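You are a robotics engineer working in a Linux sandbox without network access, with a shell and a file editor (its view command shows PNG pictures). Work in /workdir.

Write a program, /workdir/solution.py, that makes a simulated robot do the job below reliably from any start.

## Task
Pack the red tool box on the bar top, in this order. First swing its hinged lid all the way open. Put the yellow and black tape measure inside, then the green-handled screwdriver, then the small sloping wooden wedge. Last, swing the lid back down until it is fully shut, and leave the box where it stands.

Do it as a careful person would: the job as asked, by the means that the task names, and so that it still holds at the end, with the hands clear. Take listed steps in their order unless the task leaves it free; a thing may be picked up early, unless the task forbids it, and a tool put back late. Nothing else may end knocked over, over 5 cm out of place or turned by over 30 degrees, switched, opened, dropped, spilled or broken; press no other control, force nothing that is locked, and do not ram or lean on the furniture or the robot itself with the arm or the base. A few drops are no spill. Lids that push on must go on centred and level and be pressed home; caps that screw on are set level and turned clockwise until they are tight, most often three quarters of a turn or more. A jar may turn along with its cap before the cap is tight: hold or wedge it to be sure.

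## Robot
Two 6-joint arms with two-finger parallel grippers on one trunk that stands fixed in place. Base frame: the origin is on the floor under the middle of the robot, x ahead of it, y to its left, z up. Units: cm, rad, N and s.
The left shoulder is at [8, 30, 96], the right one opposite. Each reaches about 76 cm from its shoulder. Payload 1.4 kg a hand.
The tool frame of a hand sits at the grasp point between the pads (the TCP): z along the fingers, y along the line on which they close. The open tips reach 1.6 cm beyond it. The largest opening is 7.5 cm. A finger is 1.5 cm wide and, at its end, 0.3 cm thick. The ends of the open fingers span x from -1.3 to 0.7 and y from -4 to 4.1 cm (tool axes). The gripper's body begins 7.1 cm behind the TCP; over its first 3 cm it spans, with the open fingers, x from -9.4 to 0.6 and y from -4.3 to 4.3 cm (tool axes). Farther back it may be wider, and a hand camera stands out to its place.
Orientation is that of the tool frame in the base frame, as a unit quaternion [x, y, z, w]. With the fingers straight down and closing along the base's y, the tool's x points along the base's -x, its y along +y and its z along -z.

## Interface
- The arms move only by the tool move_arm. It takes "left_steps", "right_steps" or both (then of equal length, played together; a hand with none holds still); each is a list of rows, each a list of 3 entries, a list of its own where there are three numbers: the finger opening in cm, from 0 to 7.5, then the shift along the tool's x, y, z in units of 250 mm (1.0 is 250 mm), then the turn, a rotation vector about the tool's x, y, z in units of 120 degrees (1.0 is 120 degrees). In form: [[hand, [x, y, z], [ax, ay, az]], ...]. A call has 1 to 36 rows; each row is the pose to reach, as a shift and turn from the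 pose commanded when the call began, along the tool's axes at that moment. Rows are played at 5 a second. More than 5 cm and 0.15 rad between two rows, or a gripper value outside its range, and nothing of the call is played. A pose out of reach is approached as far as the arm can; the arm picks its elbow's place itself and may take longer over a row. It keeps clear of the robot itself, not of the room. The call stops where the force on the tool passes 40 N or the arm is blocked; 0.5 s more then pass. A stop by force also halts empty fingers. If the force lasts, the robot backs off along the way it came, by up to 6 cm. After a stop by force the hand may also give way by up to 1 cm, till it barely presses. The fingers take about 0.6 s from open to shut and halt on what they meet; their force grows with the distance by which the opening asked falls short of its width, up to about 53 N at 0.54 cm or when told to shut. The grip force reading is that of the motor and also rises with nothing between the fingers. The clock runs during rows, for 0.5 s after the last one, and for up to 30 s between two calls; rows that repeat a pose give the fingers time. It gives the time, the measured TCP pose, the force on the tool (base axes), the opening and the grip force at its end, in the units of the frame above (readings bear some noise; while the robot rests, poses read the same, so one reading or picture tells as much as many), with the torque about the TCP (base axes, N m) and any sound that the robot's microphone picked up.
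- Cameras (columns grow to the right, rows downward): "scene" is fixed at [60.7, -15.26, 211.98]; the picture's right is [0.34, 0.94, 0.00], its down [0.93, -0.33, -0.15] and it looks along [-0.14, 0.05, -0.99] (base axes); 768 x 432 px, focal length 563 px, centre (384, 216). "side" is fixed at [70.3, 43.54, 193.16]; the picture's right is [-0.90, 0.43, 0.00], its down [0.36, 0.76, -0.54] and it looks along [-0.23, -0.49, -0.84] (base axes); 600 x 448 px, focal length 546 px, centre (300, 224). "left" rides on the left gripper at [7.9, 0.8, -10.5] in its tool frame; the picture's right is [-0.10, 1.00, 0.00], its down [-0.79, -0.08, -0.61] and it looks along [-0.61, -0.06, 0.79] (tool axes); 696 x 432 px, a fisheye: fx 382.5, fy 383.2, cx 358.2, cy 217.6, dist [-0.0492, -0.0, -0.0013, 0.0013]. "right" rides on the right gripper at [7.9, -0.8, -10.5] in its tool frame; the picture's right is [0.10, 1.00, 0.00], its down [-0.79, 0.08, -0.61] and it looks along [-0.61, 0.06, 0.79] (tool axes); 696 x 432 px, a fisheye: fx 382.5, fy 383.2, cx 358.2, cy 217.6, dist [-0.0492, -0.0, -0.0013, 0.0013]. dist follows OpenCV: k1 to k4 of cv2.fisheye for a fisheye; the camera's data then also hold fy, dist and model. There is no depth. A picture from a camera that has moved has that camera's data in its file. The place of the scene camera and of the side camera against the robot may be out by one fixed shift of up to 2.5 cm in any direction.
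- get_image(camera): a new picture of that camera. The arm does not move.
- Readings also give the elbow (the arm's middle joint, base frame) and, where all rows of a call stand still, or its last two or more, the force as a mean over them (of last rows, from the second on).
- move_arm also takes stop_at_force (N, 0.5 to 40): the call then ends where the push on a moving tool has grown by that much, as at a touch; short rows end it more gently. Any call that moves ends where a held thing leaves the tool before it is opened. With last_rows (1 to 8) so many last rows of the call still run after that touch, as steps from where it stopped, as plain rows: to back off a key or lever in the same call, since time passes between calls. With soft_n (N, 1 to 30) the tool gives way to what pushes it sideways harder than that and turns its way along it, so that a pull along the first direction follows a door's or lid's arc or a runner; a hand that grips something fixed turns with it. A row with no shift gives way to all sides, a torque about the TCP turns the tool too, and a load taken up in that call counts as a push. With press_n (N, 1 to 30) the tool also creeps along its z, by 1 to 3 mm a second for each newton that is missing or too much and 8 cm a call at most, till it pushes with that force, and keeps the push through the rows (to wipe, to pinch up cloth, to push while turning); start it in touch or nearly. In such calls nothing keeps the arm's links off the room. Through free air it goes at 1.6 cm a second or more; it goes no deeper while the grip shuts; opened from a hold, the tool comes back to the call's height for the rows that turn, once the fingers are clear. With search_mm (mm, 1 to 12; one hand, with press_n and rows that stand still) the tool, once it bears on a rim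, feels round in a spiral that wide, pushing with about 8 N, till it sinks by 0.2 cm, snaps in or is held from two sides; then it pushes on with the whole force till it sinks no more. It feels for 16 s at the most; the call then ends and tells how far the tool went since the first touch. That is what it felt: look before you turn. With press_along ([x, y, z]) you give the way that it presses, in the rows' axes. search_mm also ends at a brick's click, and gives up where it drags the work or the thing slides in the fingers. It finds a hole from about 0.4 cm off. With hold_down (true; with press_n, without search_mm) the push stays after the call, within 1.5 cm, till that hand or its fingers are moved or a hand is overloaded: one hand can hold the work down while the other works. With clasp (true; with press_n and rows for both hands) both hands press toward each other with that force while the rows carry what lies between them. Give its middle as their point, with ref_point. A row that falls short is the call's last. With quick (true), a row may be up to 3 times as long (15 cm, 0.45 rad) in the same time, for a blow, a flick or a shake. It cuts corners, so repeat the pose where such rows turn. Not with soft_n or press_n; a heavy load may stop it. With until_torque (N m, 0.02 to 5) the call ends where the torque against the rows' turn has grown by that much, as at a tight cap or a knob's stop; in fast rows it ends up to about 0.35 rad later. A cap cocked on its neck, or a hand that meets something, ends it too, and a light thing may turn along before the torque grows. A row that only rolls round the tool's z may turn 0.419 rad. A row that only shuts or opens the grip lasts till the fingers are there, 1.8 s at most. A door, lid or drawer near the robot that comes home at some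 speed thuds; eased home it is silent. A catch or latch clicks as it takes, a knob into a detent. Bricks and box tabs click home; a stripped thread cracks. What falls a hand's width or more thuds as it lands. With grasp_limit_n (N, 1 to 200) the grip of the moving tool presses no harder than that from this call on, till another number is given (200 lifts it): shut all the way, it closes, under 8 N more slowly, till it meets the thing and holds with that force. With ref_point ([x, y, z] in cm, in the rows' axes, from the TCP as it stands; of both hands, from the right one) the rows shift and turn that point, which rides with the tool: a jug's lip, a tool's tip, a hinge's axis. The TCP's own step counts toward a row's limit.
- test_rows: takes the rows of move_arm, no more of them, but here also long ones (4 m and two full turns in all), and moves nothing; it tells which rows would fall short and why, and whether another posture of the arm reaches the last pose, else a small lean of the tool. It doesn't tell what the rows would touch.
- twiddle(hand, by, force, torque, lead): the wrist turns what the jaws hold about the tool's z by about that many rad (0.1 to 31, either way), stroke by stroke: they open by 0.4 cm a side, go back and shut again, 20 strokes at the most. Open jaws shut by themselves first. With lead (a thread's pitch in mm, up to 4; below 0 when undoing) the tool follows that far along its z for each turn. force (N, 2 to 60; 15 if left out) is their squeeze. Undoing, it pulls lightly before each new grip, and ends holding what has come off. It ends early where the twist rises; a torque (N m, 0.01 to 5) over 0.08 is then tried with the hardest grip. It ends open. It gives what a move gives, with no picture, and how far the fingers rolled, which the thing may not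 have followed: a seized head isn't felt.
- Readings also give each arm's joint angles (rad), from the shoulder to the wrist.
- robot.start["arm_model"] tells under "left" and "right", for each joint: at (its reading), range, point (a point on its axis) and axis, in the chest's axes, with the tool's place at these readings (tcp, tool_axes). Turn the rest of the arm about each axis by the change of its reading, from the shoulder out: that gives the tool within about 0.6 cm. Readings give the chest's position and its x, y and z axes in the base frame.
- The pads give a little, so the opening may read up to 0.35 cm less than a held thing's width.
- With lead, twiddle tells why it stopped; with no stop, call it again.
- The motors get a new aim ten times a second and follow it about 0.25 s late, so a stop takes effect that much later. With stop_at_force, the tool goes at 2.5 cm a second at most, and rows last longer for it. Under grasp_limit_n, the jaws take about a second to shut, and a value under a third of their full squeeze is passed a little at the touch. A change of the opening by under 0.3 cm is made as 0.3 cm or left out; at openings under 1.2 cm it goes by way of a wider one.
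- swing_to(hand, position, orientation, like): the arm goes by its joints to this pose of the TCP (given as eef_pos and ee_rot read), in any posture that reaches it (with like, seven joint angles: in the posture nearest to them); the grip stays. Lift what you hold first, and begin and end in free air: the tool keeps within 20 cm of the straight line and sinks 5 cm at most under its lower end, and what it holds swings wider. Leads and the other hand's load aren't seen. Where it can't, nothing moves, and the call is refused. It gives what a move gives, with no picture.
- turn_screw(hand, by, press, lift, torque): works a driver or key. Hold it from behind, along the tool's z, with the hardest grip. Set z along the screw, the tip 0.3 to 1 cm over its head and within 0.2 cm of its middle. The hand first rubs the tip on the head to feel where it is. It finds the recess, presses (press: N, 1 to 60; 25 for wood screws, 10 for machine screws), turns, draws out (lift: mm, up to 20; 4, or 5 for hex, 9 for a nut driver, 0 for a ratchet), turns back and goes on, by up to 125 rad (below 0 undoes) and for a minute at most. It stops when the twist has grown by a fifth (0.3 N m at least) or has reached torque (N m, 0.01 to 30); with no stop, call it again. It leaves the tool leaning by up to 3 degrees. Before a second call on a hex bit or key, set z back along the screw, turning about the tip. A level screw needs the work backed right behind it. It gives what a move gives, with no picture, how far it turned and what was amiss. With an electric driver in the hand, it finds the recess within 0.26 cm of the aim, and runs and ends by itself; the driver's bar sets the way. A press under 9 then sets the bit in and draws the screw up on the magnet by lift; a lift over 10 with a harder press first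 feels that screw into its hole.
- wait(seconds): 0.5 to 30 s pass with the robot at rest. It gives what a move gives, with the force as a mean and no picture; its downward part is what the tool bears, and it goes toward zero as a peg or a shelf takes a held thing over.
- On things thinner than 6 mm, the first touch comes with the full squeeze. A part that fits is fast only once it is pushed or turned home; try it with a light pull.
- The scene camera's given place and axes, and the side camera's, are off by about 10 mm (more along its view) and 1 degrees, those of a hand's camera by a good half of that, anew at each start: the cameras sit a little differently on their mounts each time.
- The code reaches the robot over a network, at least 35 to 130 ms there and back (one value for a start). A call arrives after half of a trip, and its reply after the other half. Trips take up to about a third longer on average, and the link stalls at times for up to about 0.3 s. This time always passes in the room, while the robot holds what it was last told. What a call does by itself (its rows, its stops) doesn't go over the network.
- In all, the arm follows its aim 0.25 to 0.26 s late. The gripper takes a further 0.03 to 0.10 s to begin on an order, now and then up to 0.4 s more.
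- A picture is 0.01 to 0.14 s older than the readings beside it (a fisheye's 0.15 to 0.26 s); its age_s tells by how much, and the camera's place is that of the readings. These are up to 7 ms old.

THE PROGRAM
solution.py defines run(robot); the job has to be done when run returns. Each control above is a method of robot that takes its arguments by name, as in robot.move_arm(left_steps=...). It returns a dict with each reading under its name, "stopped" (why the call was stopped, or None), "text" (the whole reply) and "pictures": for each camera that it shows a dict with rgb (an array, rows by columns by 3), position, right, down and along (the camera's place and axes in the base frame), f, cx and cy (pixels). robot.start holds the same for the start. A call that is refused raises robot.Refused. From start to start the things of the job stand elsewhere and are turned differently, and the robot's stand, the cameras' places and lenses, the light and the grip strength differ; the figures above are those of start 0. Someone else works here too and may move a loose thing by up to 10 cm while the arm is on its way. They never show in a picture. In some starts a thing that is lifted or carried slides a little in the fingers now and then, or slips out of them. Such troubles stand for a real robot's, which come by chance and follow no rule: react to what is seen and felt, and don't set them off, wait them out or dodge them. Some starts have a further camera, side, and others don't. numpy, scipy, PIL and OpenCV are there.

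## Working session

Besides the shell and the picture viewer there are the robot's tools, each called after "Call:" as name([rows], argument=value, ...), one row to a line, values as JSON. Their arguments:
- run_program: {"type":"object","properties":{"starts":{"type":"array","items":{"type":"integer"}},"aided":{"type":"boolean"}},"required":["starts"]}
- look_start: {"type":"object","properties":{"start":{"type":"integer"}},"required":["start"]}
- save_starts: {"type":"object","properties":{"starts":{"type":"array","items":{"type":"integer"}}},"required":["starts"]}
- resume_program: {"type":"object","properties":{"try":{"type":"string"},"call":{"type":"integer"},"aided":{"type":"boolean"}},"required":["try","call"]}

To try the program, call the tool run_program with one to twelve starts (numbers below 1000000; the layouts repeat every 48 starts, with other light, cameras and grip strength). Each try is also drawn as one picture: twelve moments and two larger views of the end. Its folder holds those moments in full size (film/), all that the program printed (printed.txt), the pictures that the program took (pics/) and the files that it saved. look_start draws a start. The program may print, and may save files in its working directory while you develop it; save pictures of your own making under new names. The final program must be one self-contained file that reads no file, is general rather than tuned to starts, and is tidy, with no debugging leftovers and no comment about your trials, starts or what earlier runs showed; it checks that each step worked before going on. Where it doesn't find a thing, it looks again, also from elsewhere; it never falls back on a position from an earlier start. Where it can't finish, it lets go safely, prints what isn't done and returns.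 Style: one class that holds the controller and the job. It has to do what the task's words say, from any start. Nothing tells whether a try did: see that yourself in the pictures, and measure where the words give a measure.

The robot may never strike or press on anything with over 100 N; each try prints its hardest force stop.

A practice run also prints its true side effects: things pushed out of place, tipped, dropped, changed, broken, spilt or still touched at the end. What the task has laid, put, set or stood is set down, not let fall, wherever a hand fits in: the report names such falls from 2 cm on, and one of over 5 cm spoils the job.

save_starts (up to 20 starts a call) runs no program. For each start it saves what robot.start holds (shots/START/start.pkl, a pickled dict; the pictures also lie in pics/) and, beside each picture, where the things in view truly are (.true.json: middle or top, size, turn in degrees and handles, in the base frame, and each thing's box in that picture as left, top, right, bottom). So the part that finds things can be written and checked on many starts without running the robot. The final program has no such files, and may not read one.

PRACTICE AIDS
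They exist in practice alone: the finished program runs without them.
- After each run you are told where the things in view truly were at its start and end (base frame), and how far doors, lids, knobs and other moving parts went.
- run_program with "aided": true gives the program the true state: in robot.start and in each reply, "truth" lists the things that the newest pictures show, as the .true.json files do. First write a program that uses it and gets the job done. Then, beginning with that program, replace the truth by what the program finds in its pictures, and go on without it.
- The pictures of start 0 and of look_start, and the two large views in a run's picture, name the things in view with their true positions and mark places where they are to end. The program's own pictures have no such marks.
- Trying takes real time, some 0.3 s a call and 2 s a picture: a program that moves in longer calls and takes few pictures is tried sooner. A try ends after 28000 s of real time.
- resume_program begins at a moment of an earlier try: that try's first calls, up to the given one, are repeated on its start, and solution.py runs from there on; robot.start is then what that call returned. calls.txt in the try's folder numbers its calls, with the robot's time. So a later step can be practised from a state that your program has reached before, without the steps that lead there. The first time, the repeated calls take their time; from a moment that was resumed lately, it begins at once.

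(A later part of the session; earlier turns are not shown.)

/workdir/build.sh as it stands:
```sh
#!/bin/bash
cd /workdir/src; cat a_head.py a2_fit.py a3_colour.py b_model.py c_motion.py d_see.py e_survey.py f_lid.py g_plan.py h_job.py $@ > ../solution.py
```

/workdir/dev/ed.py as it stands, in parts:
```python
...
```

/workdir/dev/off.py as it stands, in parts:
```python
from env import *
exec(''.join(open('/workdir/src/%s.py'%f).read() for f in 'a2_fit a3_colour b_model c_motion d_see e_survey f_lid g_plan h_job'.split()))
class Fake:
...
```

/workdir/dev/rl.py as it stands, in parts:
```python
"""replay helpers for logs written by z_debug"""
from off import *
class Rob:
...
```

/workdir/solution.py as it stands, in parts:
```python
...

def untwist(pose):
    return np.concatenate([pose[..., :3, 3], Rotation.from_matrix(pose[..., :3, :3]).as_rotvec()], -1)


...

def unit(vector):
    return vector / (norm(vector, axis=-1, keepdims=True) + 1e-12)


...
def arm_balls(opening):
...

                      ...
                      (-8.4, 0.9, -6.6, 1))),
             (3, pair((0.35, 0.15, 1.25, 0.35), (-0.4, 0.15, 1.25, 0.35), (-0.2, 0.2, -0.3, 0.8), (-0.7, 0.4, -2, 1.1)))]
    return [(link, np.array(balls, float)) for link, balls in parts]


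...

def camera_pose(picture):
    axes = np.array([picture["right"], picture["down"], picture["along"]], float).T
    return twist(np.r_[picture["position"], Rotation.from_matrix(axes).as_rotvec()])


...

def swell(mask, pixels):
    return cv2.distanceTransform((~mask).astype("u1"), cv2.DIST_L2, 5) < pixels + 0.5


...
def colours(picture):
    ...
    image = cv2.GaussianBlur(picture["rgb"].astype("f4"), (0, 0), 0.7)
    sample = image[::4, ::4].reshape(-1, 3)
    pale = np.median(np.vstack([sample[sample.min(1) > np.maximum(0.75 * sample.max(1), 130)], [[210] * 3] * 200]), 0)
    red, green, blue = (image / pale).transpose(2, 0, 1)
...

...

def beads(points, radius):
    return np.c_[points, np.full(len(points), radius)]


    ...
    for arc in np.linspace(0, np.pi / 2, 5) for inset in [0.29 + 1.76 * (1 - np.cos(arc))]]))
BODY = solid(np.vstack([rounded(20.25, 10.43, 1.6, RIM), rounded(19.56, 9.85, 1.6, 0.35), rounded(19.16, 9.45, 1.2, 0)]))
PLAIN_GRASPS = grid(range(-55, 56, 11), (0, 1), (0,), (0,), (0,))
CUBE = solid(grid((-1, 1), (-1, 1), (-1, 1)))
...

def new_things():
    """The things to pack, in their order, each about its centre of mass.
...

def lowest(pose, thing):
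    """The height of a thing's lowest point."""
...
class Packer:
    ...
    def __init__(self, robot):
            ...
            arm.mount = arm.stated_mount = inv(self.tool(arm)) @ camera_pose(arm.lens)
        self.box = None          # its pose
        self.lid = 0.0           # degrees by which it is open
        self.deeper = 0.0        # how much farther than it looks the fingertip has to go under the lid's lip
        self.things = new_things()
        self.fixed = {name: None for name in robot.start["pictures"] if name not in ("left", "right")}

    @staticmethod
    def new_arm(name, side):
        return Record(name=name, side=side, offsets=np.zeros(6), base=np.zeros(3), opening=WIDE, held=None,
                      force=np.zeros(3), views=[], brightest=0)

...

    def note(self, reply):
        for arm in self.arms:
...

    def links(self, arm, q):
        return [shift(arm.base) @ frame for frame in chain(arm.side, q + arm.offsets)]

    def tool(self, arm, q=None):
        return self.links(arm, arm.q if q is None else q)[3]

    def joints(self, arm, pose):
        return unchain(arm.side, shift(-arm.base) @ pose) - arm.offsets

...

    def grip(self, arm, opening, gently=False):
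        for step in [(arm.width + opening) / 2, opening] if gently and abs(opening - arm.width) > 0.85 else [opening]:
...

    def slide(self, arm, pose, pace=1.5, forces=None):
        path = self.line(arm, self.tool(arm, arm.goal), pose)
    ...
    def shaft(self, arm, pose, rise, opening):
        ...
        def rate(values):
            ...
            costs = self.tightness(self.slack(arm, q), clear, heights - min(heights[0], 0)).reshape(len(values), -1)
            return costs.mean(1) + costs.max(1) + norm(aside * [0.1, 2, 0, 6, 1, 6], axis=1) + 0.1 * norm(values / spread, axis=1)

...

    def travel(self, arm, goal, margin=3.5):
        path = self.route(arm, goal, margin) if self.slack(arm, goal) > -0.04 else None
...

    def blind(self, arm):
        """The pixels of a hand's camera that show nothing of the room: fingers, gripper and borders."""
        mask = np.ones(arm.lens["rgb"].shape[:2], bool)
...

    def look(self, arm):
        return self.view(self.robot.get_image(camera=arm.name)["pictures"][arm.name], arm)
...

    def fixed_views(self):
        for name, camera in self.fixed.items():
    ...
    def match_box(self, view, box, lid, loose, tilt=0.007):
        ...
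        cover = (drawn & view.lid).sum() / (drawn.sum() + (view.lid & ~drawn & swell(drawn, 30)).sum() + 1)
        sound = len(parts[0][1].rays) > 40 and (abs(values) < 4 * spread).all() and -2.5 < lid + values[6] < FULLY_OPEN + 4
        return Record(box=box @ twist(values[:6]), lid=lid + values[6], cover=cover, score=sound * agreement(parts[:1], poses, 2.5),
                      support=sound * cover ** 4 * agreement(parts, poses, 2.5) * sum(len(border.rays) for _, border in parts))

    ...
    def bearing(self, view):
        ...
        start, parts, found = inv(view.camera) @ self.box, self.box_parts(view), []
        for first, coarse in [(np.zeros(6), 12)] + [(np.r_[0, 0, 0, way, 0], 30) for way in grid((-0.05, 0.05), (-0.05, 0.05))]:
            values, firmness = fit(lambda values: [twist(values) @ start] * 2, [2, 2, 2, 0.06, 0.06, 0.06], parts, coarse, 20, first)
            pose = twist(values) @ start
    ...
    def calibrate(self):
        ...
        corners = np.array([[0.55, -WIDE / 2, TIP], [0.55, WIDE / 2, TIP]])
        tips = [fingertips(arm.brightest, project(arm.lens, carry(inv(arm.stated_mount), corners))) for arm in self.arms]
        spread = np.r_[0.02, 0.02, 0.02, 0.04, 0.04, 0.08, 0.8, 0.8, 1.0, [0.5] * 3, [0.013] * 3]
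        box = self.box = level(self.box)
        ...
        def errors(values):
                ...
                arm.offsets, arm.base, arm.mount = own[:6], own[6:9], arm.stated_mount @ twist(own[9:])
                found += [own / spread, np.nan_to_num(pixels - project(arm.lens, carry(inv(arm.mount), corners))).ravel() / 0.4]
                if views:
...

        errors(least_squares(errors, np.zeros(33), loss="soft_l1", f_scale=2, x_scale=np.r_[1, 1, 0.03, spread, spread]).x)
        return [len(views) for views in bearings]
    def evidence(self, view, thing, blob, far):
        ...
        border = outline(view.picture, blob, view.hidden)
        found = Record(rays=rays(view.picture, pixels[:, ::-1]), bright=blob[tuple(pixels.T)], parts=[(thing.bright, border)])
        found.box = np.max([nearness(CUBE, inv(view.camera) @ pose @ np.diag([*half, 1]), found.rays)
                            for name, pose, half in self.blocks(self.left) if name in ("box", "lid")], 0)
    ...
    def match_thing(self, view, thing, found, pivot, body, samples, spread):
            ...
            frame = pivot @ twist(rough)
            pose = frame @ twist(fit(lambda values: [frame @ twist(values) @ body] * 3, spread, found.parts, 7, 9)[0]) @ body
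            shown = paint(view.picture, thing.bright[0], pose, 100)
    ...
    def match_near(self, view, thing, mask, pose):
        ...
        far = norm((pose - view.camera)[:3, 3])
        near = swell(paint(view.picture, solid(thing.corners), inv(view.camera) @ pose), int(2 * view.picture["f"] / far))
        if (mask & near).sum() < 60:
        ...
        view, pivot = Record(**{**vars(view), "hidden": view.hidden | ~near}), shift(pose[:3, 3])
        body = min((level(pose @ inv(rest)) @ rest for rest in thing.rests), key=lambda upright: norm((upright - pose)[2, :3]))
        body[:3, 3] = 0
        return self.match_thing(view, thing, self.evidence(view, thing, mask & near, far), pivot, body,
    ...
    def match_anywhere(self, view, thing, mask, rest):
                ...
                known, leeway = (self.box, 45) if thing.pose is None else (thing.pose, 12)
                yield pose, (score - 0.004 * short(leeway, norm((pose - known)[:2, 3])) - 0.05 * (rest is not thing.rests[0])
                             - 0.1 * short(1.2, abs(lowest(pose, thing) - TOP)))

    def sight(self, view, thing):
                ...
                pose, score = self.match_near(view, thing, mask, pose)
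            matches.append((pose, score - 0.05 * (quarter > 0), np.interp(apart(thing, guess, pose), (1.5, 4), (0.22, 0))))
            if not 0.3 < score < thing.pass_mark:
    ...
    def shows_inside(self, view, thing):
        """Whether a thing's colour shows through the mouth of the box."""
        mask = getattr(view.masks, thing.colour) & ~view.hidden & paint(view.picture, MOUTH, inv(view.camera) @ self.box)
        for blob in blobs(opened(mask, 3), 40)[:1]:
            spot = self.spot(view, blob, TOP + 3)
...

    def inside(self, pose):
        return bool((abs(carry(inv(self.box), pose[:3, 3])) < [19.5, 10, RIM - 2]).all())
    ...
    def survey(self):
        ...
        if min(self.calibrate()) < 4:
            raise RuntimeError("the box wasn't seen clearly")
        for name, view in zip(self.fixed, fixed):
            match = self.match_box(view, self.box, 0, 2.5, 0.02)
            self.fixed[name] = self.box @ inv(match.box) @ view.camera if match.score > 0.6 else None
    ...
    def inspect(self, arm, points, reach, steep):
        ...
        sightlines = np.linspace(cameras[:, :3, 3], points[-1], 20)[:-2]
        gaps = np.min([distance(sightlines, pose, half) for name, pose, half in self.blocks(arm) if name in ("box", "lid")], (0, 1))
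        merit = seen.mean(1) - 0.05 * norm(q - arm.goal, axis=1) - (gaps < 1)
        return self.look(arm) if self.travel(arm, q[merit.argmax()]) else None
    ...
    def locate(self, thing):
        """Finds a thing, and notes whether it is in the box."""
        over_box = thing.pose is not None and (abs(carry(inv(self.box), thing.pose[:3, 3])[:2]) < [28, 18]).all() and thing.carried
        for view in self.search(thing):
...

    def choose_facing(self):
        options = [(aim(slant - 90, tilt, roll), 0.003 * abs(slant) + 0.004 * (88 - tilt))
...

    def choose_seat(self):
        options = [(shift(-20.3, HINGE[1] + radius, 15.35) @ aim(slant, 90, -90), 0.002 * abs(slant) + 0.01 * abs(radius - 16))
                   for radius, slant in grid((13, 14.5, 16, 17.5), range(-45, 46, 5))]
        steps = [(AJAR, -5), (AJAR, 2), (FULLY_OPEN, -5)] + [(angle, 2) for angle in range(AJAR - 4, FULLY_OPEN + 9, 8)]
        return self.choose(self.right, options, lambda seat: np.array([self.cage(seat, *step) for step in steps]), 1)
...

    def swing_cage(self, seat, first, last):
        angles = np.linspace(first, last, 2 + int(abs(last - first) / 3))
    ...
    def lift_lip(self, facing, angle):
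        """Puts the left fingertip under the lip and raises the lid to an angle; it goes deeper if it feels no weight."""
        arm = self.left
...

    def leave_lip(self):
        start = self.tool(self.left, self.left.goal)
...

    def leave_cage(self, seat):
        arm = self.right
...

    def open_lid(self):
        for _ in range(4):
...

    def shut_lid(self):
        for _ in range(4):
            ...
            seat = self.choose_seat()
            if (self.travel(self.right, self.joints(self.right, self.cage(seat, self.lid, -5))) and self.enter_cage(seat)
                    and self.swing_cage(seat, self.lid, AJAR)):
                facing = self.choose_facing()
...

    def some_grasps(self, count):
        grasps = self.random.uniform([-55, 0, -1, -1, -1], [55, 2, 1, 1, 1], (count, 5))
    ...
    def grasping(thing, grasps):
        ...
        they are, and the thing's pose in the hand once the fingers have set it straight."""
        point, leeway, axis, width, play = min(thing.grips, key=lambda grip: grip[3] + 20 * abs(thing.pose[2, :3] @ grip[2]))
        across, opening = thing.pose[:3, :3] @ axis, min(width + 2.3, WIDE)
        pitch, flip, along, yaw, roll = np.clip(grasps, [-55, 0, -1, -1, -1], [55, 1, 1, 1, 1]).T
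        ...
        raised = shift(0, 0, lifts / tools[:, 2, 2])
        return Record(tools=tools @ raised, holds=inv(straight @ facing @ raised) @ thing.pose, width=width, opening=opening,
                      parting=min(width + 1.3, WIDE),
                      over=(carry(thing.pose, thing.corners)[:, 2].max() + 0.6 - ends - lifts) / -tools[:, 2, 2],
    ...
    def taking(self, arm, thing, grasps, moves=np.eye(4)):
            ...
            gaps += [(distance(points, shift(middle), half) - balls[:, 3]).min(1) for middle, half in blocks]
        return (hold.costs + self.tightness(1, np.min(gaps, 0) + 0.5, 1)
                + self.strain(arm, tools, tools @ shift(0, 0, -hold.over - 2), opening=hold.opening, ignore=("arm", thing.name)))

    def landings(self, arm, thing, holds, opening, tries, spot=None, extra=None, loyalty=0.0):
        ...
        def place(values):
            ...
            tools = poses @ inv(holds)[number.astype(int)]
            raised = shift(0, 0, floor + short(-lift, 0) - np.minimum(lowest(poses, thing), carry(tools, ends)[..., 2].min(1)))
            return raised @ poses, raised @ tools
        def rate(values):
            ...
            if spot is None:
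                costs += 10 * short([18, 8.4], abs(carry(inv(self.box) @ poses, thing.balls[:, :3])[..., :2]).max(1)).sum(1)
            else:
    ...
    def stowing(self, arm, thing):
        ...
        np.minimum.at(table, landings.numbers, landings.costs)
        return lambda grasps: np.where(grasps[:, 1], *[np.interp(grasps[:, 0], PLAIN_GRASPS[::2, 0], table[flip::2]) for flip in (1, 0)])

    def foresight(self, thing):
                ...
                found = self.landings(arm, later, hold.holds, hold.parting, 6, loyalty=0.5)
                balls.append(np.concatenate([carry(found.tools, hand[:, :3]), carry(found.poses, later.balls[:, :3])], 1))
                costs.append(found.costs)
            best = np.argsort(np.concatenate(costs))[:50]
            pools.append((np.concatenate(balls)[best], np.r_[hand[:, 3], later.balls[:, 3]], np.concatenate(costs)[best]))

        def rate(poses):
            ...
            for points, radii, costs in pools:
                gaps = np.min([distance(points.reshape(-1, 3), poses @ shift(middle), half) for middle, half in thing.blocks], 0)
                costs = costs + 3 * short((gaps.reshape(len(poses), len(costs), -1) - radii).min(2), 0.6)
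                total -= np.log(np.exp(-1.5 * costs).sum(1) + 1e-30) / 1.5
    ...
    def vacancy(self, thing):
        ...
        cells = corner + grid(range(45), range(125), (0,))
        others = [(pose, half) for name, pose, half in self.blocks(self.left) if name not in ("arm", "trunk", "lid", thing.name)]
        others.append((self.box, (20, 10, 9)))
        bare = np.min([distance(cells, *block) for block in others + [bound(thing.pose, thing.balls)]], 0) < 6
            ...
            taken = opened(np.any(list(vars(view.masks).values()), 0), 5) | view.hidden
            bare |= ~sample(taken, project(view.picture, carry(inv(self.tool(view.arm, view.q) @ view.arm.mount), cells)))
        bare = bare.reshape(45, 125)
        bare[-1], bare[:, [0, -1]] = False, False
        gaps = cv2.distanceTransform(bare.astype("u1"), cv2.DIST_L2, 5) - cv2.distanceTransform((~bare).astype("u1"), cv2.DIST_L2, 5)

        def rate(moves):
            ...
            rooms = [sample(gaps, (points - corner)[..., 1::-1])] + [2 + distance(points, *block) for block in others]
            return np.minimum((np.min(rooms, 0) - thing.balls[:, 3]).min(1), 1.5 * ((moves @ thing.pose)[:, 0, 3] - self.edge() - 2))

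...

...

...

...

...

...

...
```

```bash
cd /workdir && rm -rf old/src_pre_tidy && cp -r src old/src_pre_tidy && cd dev && cat > e53.py <<'E'
from ed import *
# ---- head
sub('a_head','''             (3, pair((0.35, 0.15, 1.25, 0.35), (-0.4, 0.15, 1.25, 0.35), (-0.2, 0.2, -0.3, 0.8), (-0.7, 0.4, -2, 1.1)))]''',
'''             (3, pair((0.35, 0.15, 1.25, 0.35), (-0.4, 0.15, 1.25, 0.35), (-0.2, 0.2, -0.3, 0.8),
                      (-0.7, 0.4, -2, 1.1)))]''')
sub('a_head','def untwist(pose):\n','def untwist(pose):\n    """Shift and rotation vector of a pose."""\n')
sub('a_head','def unit(vector):\n','def unit(vector):\n    """A vector scaled to length 1."""\n')
sub('a_head','def camera_pose(picture):\n','def camera_pose(picture):\n    """The pose that a picture states for its camera."""\n')
sub('a_head','def swell(mask, pixels):\n','def swell(mask, pixels):\n    """A mask grown by so many pixels."""\n')
sub('a3_colour','''    sample = image[::4, ::4].reshape(-1, 3)
    pale = np.median(np.vstack([sample[sample.min(1) > np.maximum(0.75 * sample.max(1), 130)], [[210] * 3] * 200]), 0)''',
'''    some = image[::4, ::4].reshape(-1, 3)
    pale = np.median(np.vstack([some[some.min(1) > np.maximum(0.75 * some.max(1), 130)], [[210] * 3] * 200]), 0)''')
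# ---- model
sub('b_model','def beads(points, radius):\n','def beads(points, radius):\n    """Balls of one radius about points."""\n')
sub('b_model','''rounded(19.56, 9.85, 1.6, 0.35), rounded(19.16, 9.45, 1.2, 0)]))''','''rounded(19.56, 9.85, 1.6, 0.35),
                        rounded(19.16, 9.45, 1.2, 0)]))''')
span('b_model','def new_things():','def lowest(','''def new_thing(**facts):
    """A thing to pack, about its centre of mass.

    colour: the mask that shows it; area: the most cm2 of that colour that can show; pass_mark: the score of a good fit;
    bright and dark: its bodies of that colour, and black ones; spike: points along a thin part;
    corners, balls and blocks: its bulk; spare: blocks that the fingers keep off;
    rests: its ways to lie, the usual one first; tippy: the costs of setting it down tilted about x and y;
    grips: point, leeway along x, closing axis, width, and degrees by which the fingers may be askew."""
    return Record(**{"dark": [], "spike": None, "spare": [], **facts}, pose=None, carried=False, packed=False)


def new_tape():
    """The tape measure; the fingers spare its lock and its hook."""
    lobes = (1.95, 1.02, 2.28), (2.03, -1.39, 2.21), (-2.2, -1.81, 1.84), (-2.39, 1.99, 1.69)
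    case = np.vstack([turned(16, (radius, -1.55), (radius, 1.55), (radius - 0.6, -2.2), (radius - 0.6, 2.2)) + [x, y, 0]
                      for x, y, radius in lobes])
    return new_thing(
        name="tape measure", colour="yellow", area=32, pass_mark=0.67, weight=2.0, tippy=(2, 2), corners=case,
        bright=[solid(turned(24, (3.07, 2.24), (3.07, 2.27))), solid(grid((2.7, 3.08), (-3.6, 3.6), (-1.84, 2.26))),
                solid(grid((2.7, 3.08), (-3.6, 3.6), (2.07, 2.27))), solid(grid((4.1, 5.3), (0.7, 1.8), (-0.6, 0.6)))],
        dark=[solid(case), solid(turned(24, (1.92, 2.4), (1.92, 2.44)))],
        balls=beads(grid((-2.7, 0, 2.9), (-2.2, 0, 2.2), (-0.8, 0.8)), 1.4),
        blocks=[((0.1, 0, 0), (4.1, 3.6, 2.2))], spare=[((4.7, -1.2, 0), (0.6, 3.2, 0.8))],
        rests=[np.eye(4)] + [turn(axis, way * np.pi / 2) for axis in (0, 1) for way in (1, -1)],
        grips=[((0, 0, 0.4), 0.4, (0, 1, 0), 7.1, 0), ((0, 0, 0), 1, (0, 0, 1), 4.4, 10)])


def new_screwdriver():
    """The screwdriver, with its tip toward x."""
    handle = turned(12, (1.3, -7.5), (1.3, 0.9), (0.64, 2.55))[:, ::-1]
    return new_thing(
        name="screwdriver", colour="green", area=26, pass_mark=0.8, weight=0.9, tippy=(0.3, 1),
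        corners=np.vstack([handle, turned(4, (0.3, 14.5))[:, ::-1]]),
        bright=[solid(handle)], spike=grid(np.linspace(3.5, 13, 12), (0,), (0,)),
        balls=np.vstack([beads(grid((-6.3, -4, -1.7, 0.6), (0,), (0,)), 1.3),
                         beads(grid(np.arange(3.1, 15, 1.85), (0,), (0,)), 0.4)]),
        blocks=[((-2.5, 0, 0), (5, 1.3, 1.3)), ((8.5, 0, 0), (6, 0.3, 0.3))],
        rests=[np.eye(4)], grips=[((-2.7, 0, 0), 2.5, (0, 1, 0), 2.6, 34)])


def new_wedge():
    """The wedge, with its thick end toward x."""
    prism = np.array([(x, y, z) for x, z in ((-7.33, -1.67), (3.67, -1.67), (3.67, 3.33)) for y in (-1.8, 1.8)])
    profile = (-6.8, -1.2), (-3.4, -1.2), (0, -1.2), (3.2, -1.2), (3.2, 0.8), (3.2, 2.8), (0, 1.2), (-3.4, -0.4)
    slope = np.arctan2(5, 11)
    return new_thing(
        name="wedge", colour="wood", area=52, pass_mark=0.82, weight=0.6, tippy=(1.5, 1), corners=prism,
        bright=[solid(prism)], balls=beads([(x, y, z) for x, z in profile for y in (-1.3, 1.3)], 0.5),
        blocks=[((0.9, 0, 0.8), (2.8, 1.8, 2.5)), ((-4.6, 0, -0.5), (2.8, 1.8, 1.2))],
        rests=[np.eye(4), turn(0, np.pi / 2), turn(0, -np.pi / 2), turn(1, np.pi + slope), turn(1, np.pi / 2)],
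        grips=[((0.6, 0, 0), 1, (0, 1, 0), 3.6, 16), ((0, 0, 0), 1, (-np.sin(slope / 2), 0, np.cos(slope / 2)), 3.2, 8)])


''')
def anyp(a,b):
    for p in 'a_head a2_fit a3_colour b_model c_motion d_see e_survey f_lid g_plan h_job'.split():
        if a in open('/workdir/src/%s.py'%p).read(): return sub(p,a,b)
    raise Exception(a)
def doc(head,text): anyp(head+'\n',head+'\n        """'+text+'"""\n')
anyp('''        self.box = None          # its pose
        self.lid = 0.0           # degrees by which it is open
        self.deeper = 0.0        # how much farther than it looks the fingertip has to go under the lid's lip
        self.things = new_things()
''','''        self.box = None          # its pose
        self.home = None         # its pose before it was touched
        self.lid = 0.0           # degrees by which it is open
        self.deeper = 0.0        # how much farther than it looks the fingertip has to go under the lid's lip
        self.things = [new_tape(), new_screwdriver(), new_wedge()]
''')
doc('    def new_arm(name, side):','An arm\'s state; offsets and base are by how much its joints and its shoulder are off their readings.')
doc('    def note(self, reply):','Takes over the readings of a reply.')
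anyp('''    def links(self, arm, q):
''','''    @staticmethod
    def links(arm, q):
        """The true frames of an arm's links at these readings."""
''')
doc('    def tool(self, arm, q=None):','The tool\'s true pose, now or at other readings.')
anyp('''    def joints(self, arm, pose):
''','''    @staticmethod
    def joints(arm, pose):
        """The readings at which the tool truly has a pose."""
''')
anyp('''    def blind(self, arm):
''','''    @staticmethod
    def blind(arm):
''')
doc('    def grip(self, arm, opening, gently=False):','Sets the fingers\' opening, in two steps if gently.')
doc('    def slide(self, arm, pose, pace=1.5, forces=None):','Goes straight to a pose; tells whether it got there.')
doc('    def travel(self, arm, goal, margin=3.5):','Goes to joint angles, round what is in the way; tells whether it got there.')
anyp('''            return costs.mean(1) + costs.max(1) + norm(aside * [0.1, 2, 0, 6, 1, 6], axis=1) + 0.1 * norm(values / spread, axis=1)''',
'''            return (costs.mean(1) + costs.max(1) + norm(aside * [0.1, 2, 0, 6, 1, 6], axis=1)
                    + 0.1 * norm(values / spread, axis=1))''')
# ---- seeing
doc('    def look(self, arm):','A new view from a hand\'s camera.')
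doc('    def fixed_views(self):','New views from the cameras that stand in the room.')
doc('    def inside(self, pose):','Whether a thing with this pose is in the box.')
anyp('''        sound = len(parts[0][1].rays) > 40 and (abs(values) < 4 * spread).all() and -2.5 < lid + values[6] < FULLY_OPEN + 4
        return Record(box=box @ twist(values[:6]), lid=lid + values[6], cover=cover, score=sound * agreement(parts[:1], poses, 2.5),
                      support=sound * cover ** 4 * agreement(parts, poses, 2.5) * sum(len(border.rays) for _, border in parts))''',
'''        counts, angle = [len(border.rays) for _, border in parts], lid + values[6]
        sound = counts[0] > 40 and (abs(values) < 4 * spread).all() and -2.5 < angle < FULLY_OPEN + 4
        return Record(box=box @ twist(values[:6]), lid=angle, cover=cover,
                      score=sound * agreement(parts[:1], poses, 2.5),
                      support=sound * cover ** 4 * agreement(parts, poses, 2.5) * sum(counts))''')
anyp('''        for first, coarse in [(np.zeros(6), 12)] + [(np.r_[0, 0, 0, way, 0], 30) for way in grid((-0.05, 0.05), (-0.05, 0.05))]:
            values, firmness = fit(lambda values: [twist(values) @ start] * 2, [2, 2, 2, 0.06, 0.06, 0.06], parts, coarse, 20, first)''',
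'''        askew = [(np.r_[0, 0, 0, way, 0], 30) for way in grid((-0.05, 0.05), (-0.05, 0.05))]
        for first, coarse in [(np.zeros(6), 12)] + askew:
            values, firmness = fit(lambda values: [twist(values) @ start] * 2, [2, 2, 2, 0.06, 0.06, 0.06],
                                   parts, coarse, 20, first)''')
anyp('''        tips = [fingertips(arm.brightest, project(arm.lens, carry(inv(arm.stated_mount), corners))) for arm in self.arms]''',
'''        tips = [fingertips(arm.brightest, project(arm.lens, carry(inv(arm.stated_mount), corners)))
                for arm in self.arms]''')
anyp('''                found += [own / spread, np.nan_to_num(pixels - project(arm.lens, carry(inv(arm.mount), corners))).ravel() / 0.4]''',
'''                drawn = project(arm.lens, carry(inv(arm.mount), corners))
                found += [own / spread, np.nan_to_num(pixels - drawn).ravel() / 0.4]''')
anyp('''        errors(least_squares(errors, np.zeros(33), loss="soft_l1", f_scale=2, x_scale=np.r_[1, 1, 0.03, spread, spread]).x)''',
'''        scales = np.r_[1, 1, 0.03, spread, spread]
        errors(least_squares(errors, 0 * scales, loss="soft_l1", f_scale=2, x_scale=scales).x)''')
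anyp('''bright=blob[tuple(pixels.T)], parts=[(thing.bright, border)])''','''bright=blob[tuple(pixels.T)],
                       parts=[(thing.bright, border)])''')
anyp('''            pose = frame @ twist(fit(lambda values: [frame @ twist(values) @ body] * 3, spread, found.parts, 7, 9)[0]) @ body''',
'''            fine = fit(lambda values: [frame @ twist(values) @ body] * 3, spread, found.parts, 7, 9)[0]
            pose = frame @ twist(fine) @ body''')
anyp('''        near = swell(paint(view.picture, solid(thing.corners), inv(view.camera) @ pose), int(2 * view.picture["f"] / far))''',
'''        expected = paint(view.picture, solid(thing.corners), inv(view.camera) @ pose)
        near = swell(expected, int(2 * view.picture["f"] / far))''')
anyp('''for rest in thing.rests), key=lambda upright: norm((upright - pose)[2, :3]))''','''for rest in thing.rests),
                   key=lambda upright: norm((upright - pose)[2, :3]))''')
anyp('''                yield pose, (score - 0.004 * short(leeway, norm((pose - known)[:2, 3])) - 0.05 * (rest is not thing.rests[0])
                             - 0.1 * short(1.2, abs(lowest(pose, thing) - TOP)))''',
'''                yield pose, (score - 0.004 * short(leeway, norm((pose - known)[:2, 3]))
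                             - 0.05 * (rest is not thing.rests[0]) - 0.1 * short(1.2, abs(lowest(pose, thing) - TOP)))''')
anyp('''            matches.append((pose, score - 0.05 * (quarter > 0), np.interp(apart(thing, guess, pose), (1.5, 4), (0.22, 0))))''',
'''            trust = np.interp(apart(thing, guess, pose), (1.5, 4), (0.22, 0))
            matches.append((pose, score - 0.05 * (quarter > 0), trust))''')
anyp('''        mask = getattr(view.masks, thing.colour) & ~view.hidden & paint(view.picture, MOUTH, inv(view.camera) @ self.box)
        for blob in blobs(opened(mask, 3), 40)[:1]:''','''        mouth = paint(view.picture, MOUTH, inv(view.camera) @ self.box) & ~view.hidden
        for blob in blobs(opened(getattr(view.masks, thing.colour) & mouth, 3), 40)[:1]:''')
# ---- survey
anyp('''        gaps = np.min([distance(sightlines, pose, half) for name, pose, half in self.blocks(arm) if name in ("box", "lid")], (0, 1))''',
'''        gaps = np.min([distance(sightlines, pose, half)
                       for name, pose, half in self.blocks(arm) if name in ("box", "lid")], (0, 1))''')
anyp('''        over_box = thing.pose is not None and (abs(carry(inv(self.box), thing.pose[:3, 3])[:2]) < [28, 18]).all() and thing.carried''',
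'''        over_box = thing.carried and (abs(carry(inv(self.box), thing.pose[:3, 3])[:2]) < [28, 18]).all()''')
anyp('''            raise RuntimeError("the box wasn't seen clearly")
''','''            raise RuntimeError("the box wasn't seen clearly")
        self.home = self.box
''')
# ---- lid
doc('    def choose_facing(self):','The left tool\'s orientation, in the box frame, for lifting the lip.')
doc('    def choose_seat(self):','The right tool\'s pose at the lid\'s end, in the lid\'s frame, for the whole swing.')
doc('    def swing_cage(self, seat, first, last):','Takes the lid from one angle to another between the right fingers.')
doc('    def leave_lip(self):','Draws the left fingertip out from under the lip, and the arm back.')
doc('    def leave_cage(self, seat):','Draws the right fingers off the lid\'s end, and the arm back.')
doc('    def open_lid(self):','Swings the lid up until it is seen to stand at its stop.')
doc('    def shut_lid(self):','Swings the lid down until it is seen to be shut.')
anyp('''        options = [(shift(-20.3, HINGE[1] + radius, 15.35) @ aim(slant, 90, -90), 0.002 * abs(slant) + 0.01 * abs(radius - 16))
''','''        options = [(shift(-20.3, HINGE[1] + radius, 15.35) @ aim(slant, 90, -90),
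                    0.002 * abs(slant) + 0.01 * abs(radius - 16))
''')
anyp('''Puts the left fingertip under the lip and raises the lid to an angle; it goes deeper if it feels no weight.''','''Raises the lid to an angle with the left fingertip under its lip; goes deeper if it feels no weight.''')
anyp('''            if (self.travel(self.right, self.joints(self.right, self.cage(seat, self.lid, -5))) and self.enter_cage(seat)
                    and self.swing_cage(seat, self.lid, AJAR)):''','''            if (self.travel(self.right, self.joints(self.right, self.cage(seat, self.lid, -5)))
                    and self.enter_cage(seat) and self.swing_cage(seat, self.lid, AJAR)):''')
# ---- plan
doc('    def some_grasps(self, count):','So many grasps at random.')
anyp('''        point, leeway, axis, width, play = min(thing.grips, key=lambda grip: grip[3] + 20 * abs(thing.pose[2, :3] @ grip[2]))''',
'''        point, leeway, axis, width, play = min(thing.grips,
                                               key=lambda grip: grip[3] + 20 * abs(thing.pose[2, :3] @ grip[2]))''')
anyp('''holds=inv(straight @ facing @ raised) @ thing.pose, width=width, opening=opening,
                      parting=min(width + 1.3, WIDE),''','''holds=inv(straight @ facing @ raised) @ thing.pose,
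                      width=width, opening=opening, parting=min(width + 1.3, WIDE),''')
anyp('''        return (hold.costs + self.tightness(1, np.min(gaps, 0) + 0.5, 1)
                + self.strain(arm, tools, tools @ shift(0, 0, -hold.over - 2), opening=hold.opening, ignore=("arm", thing.name)))''',
'''        approaches = tools @ shift(0, 0, -hold.over - 2)
        return (hold.costs + self.tightness(1, np.min(gaps, 0) + 0.5, 1)
                + self.strain(arm, tools, approaches, opening=hold.opening, ignore=("arm", thing.name)))''')
anyp('''            raised = shift(0, 0, floor + short(-lift, 0) - np.minimum(lowest(poses, thing), carry(tools, ends)[..., 2].min(1)))''',
'''            bottom = np.minimum(lowest(poses, thing), carry(tools, ends)[..., 2].min(1))
            raised = shift(0, 0, floor + short(-lift, 0) - bottom)''')
anyp('''                costs += 10 * short([18, 8.4], abs(carry(inv(self.box) @ poses, thing.balls[:, :3])[..., :2]).max(1)).sum(1)''',
'''                extent = abs(carry(inv(self.box) @ poses, thing.balls[:, :3])[..., :2]).max(1)
                costs += 10 * short([18, 8.4], extent).sum(1)''')
anyp('''        return lambda grasps: np.where(grasps[:, 1], *[np.interp(grasps[:, 0], PLAIN_GRASPS[::2, 0], table[flip::2]) for flip in (1, 0)])''',
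'''        return lambda grasps: np.where(grasps[:, 1], *[np.interp(grasps[:, 0], PLAIN_GRASPS[::2, 0], table[flip::2])
                                                       for flip in (1, 0)])''')
anyp('''                balls.append(np.concatenate([carry(found.tools, hand[:, :3]), carry(found.poses, later.balls[:, :3])], 1))
                costs.append(found.costs)
            best = np.argsort(np.concatenate(costs))[:50]
            pools.append((np.concatenate(balls)[best], np.r_[hand[:, 3], later.balls[:, 3]], np.concatenate(costs)[best]))''',
'''                balls.extend(np.hstack([carry(found.tools, hand[:, :3]), carry(found.poses, later.balls[:, :3])]))
                costs.extend(found.costs)
            best = np.argsort(costs)[:50]
            pools.append((np.array(balls)[best], np.r_[hand[:, 3], later.balls[:, 3]], np.array(costs)[best]))''')
anyp('''                gaps = np.min([distance(points.reshape(-1, 3), poses @ shift(middle), half) for middle, half in thing.blocks], 0)''',
'''                gaps = np.min([distance(points.reshape(-1, 3), poses @ shift(middle), half)
                               for middle, half in thing.blocks], 0)''')
anyp('''        others = [(pose, half) for name, pose, half in self.blocks(self.left) if name not in ("arm", "trunk", "lid", thing.name)]''',
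'''        others = [(pose, half) for name, pose, half in self.blocks(self.left)
                  if name not in ("arm", "trunk", "lid", thing.name)]''')
anyp('''            bare |= ~sample(taken, project(view.picture, carry(inv(self.tool(view.arm, view.q) @ view.arm.mount), cells)))''',
'''            camera = self.tool(view.arm, view.q) @ view.arm.mount
            bare |= ~sample(taken, project(view.picture, carry(inv(camera), cells)))''')
anyp('''        gaps = cv2.distanceTransform(bare.astype("u1"), cv2.DIST_L2, 5) - cv2.distanceTransform((~bare).astype("u1"), cv2.DIST_L2, 5)''',
'''        gaps = np.subtract(*[cv2.distanceTransform(mask.astype("u1"), cv2.DIST_L2, 5) for mask in (bare, ~bare)])''')
anyp('''            return np.minimum((np.min(rooms, 0) - thing.balls[:, 3]).min(1), 1.5 * ((moves @ thing.pose)[:, 0, 3] - self.edge() - 2))''',
'''            inland = (moves @ thing.pose)[:, 0, 3] - self.edge() - 2
            return np.minimum((np.min(rooms, 0) - thing.balls[:, 3]).min(1), 1.5 * inland)''')
anyp('''For drags with the fingertips pressed on a thing: the tool's first poses, the opening, the costs and the moves.''','''For drags with the fingertips pressed on a thing: the tool's first poses, the opening, costs and moves.''')
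anyp('''                return (0.5 * self.taking(arm, thing, values[:, 3:8]) + 0.5 * self.taking(arm, thing, values[:, 3:8] * [1, 1, 1, 0, 0], moves)
''','''                return (0.5 * self.taking(arm, thing, values[:, 3:8])
                        + 0.5 * self.taking(arm, thing, values[:, 3:8] * [1, 1, 1, 0, 0], moves)
''')
anyp('''            places = self.random.uniform([self.edge() + 3, self.box[1, 3] - 45, 0], [self.edge() + 25, self.box[1, 3] + 50, 7], (30000, 3))
''','''            places = [self.edge(), self.box[1, 3], 0] + self.random.uniform([3, -45, 0], [25, 50, 7], (30000, 3))
''')
anyp('''            values, cost = best(rate, np.c_[places, self.random.choice(takes, len(places)), self.some_grasps(len(places))],
                                np.r_[2, 2, 0.2, sway, sway], 20)
            return option(("relay", arm.name), cost + 2, arm=arm, hold=self.grasping(thing, values[:, 3:8]), spot=spots(values)[0])''',
'''            samples = np.c_[places, self.random.choice(takes, len(places)), self.some_grasps(len(places))]
            values, cost = best(rate, samples, np.r_[2, 2, 0.2, sway, sway], 20)
            return option(("relay", arm.name), cost + 2, arm=arm, hold=self.grasping(thing, values[:, 3:8]),
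                          spot=spots(values)[0])''')
anyp('''                later = np.min([self.taking(taker, thing, grasps, drags.moves) + np.minimum(stowing[taker.name](grasps), 6)
                                for taker in self.arms], 0)''','''                later = np.min([self.taking(taker, thing, grasps, drags.moves)
                                + np.minimum(stowing[taker.name](grasps), 6) for taker in self.arms], 0)''')
anyp('''climb(self.random, lambda grasps: self.taking(arm, thing, grasps), self.some_grasps(600), sway / 2, 4, 100, 4)''',
'''climb(self.random, lambda grasps: self.taking(arm, thing, grasps),
                                     self.some_grasps(600), sway / 2, 4, 100, 4)''')
# ---- job
anyp('''        if not (self.travel(arm, self.joints(arm, thing.pose @ grasp @ shift(0, 0, -over - 2))) and self.confirm(arm, thing)):''',
'''        if not (self.travel(arm, self.joints(arm, thing.pose @ grasp @ shift(0, 0, -over - 2)))
                and self.confirm(arm, thing)):''')
doc('    def release(self, arm, opening):','Opens the hand; what it held is then taken to be where it was held.')
doc('    def pack(self, thing):','Moves a thing, in as many stages and attempts as it takes, until it is seen in the box.')
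anyp('''            if self.pick(move.arm, thing, move.hold) and not (self.put(move.arm, move.hold.parting, move.spot, foresight)
                                                              or self.put(move.arm, move.hold.parting, origin)):
''','''            if not self.pick(move.arm, thing, move.hold):
                continue
            if not (self.put(move.arm, move.hold.parting, move.spot, foresight)
                    or self.put(move.arm, move.hold.parting, origin)):
''')
anyp('''                while lowest(self.tool(arm) @ arm.held.in_hand, arm.held) > TOP + 1 and self.room(arm, arm.q[None])[0] > 1:''',
'''                while (lowest(self.tool(arm) @ arm.held.in_hand, arm.held) > TOP + 1
                       and self.room(arm, arm.q[None])[0] > 1):''')
anyp('''    def run(self):
''','''    def check_place(self):
        """Makes sure that the box stands where it stood."""
        if norm((self.box - self.home)[:2, 3]) > 4:
            raise RuntimeError("the box was moved")

    def run(self):
        """Does the steps in their order, and prints how far it got."""
''')
anyp('''        steps.append(("shut the lid", self.shut_lid))''','''        steps += [("shut the lid", self.shut_lid), ("leave the box where it stands", self.check_place)]''')
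anyp('''except (RuntimeError, self.robot.Refused) as trouble:''','''except (RuntimeError, ValueError, self.robot.Refused) as trouble:''')
E
python e53.py && cd .. && ./build.sh && python dev/lint.py && awk 'length>120{print FILENAME":"FNR":"$0}' solution.py
```

```text
once: ['as_matrix', 'prepend', 'indexing', 'qhull_options', 'map', 'fx', 'minlength', 'endpoint', '__init__', 'orientation', 'as_quat', 'like', 'items', 'filter', 'loss', 'f_scale', 'x_scale', 'index', 'next', 'pop']
no doc: ['run', '__init__']
1722 lines; >120: 1 >130: 0
solution.py:478:        grips=[((0.6, 0, 0), 1, (0, 1, 0), 3.6, 16), ((0, 0, 0), 1, (-np.sin(slope / 2), 0, np.cos(slope / 2)), 3.2, 8)])
```

```bash
cd /workdir/dev && python - <<'E'
from ed import *
sub('b_model','''16), ((0, 0, 0), 1, (-np.sin''','''16),
               ((0, 0, 0), 1, (-np.sin''')
E
cat > t45.py <<'E'
"""same answers from old and new source?"""
import sys,pickle,glob,cv2,numpy as np
d=sys.argv[1]
exec(''.join(open('%s/%s.py'%(d,f)).read() for f in 'a_head a2_fit a3_colour b_model c_motion d_see e_survey f_lid g_plan h_job'.split()))
exec(open('rl.py').read().replace('from off import *',''))
out=[]
for tag,pics in (('028_start110010',(21,36,44)),('028_start300003',(21,34))):
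    L=runlog(tag)
    for k,i in enumerate(pics):
        P,v=viewof(L,i);th=P.things[k]
        for j in range(2,16):
            e=L['log'][j]
            if e['cam'] in('left','right'):
                a=P.left if e['cam']=='left' else P.right;a.views.append(P.view(e['p'],a,q=e['state']['arms'][a.name]['q']))
        out.append(P.sight(v,th));out.append(th.pose.round(4).tolist());m=P.plan(th,[]);out.append((m.kind,round(m.cost,5)))
        out.append(P.foresight(th)(np.array([P.box@shift(x,0,2) for x in(-10,0,10)])).round(5).tolist() if k<2 else 0)
        out.append(P.shows_inside(v,th))
    P,v=viewof(L,20);out.append((P.follow_box(v),round(P.lid,4)));out.append(P.choose_seat().round(3).tolist())
    P=restore(L,14)
    for j in range(0,15):
        e=L['log'][j]
        if e['cam'] in('left','right'):
            a=P.left if e['cam']=='left' else P.right;a.views.append(P.view(e['p'],a,q=e['state']['arms'][a.name]['q']))
    out.append((P.calibrate(),P.left.offsets.round(5).tolist()))
for o in out: print(o)
E
export OMP_NUM_THREADS=1; python t45.py /workdir/old/src_pre_tidy > /tmp/o1 2>&1 & python t45.py /workdir/src > /tmp/o2 2>&1; wait; diff /tmp/o1 /tmp/o2 && echo same; cut -c1-150 /tmp/o2 | tail -14
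```

```text
same
([7, 6], [0.00947, 0.00221, -0.01891, -0.00818, 0.0101, -0.03658])
True
[[-0.7786, -0.6275, 0.0002, 56.1085], [0.6275, -0.7786, -0.0024, 28.8542], [0.0016, -0.0018, 1.0, 91.3686], [0.0, 0.0, 0.0, 1.0]]
(('relay', 'left'), np.float64(4.39228))
[4.17868, 7.1918, -0.55336]
False
True
[[0.9988, 0.0489, 0.0022, 70.3098], [-0.0489, 0.9988, -0.0003, -41.2009], [-0.0022, 0.0002, 1.0, 90.6789], [0.0, 0.0, 0.0, 1.0]]
(('direct', 'right'), np.float64(6.71593))
[4.55743, 0.79072, 0.64554]
False
(np.True_, np.float64(105.7645))
[[0.0, 0.0, 1.0, -20.3], [-1.0, 0.0, 0.0, 5.4], [-0.0, -1.0, 0.0, 15.35], [0.0, 0.0, 0.0, 1.0]]
([7, 6], [-0.00898, 0.01216, 0.00467, 0.00838, -0.02387, 0.04743])
```

```bash
cd /workdir && ./build.sh z_debug.py && python -c "print([48*(4100+37*i)+l for i,l in enumerate([1,15,22,25,27,29,45,46,26,14,38,40])])"
```

```text
[196801, 198591, 200374, 202153, 203931, 205709, 207501, 209278, 211034, 212798, 214598, 216376]
```

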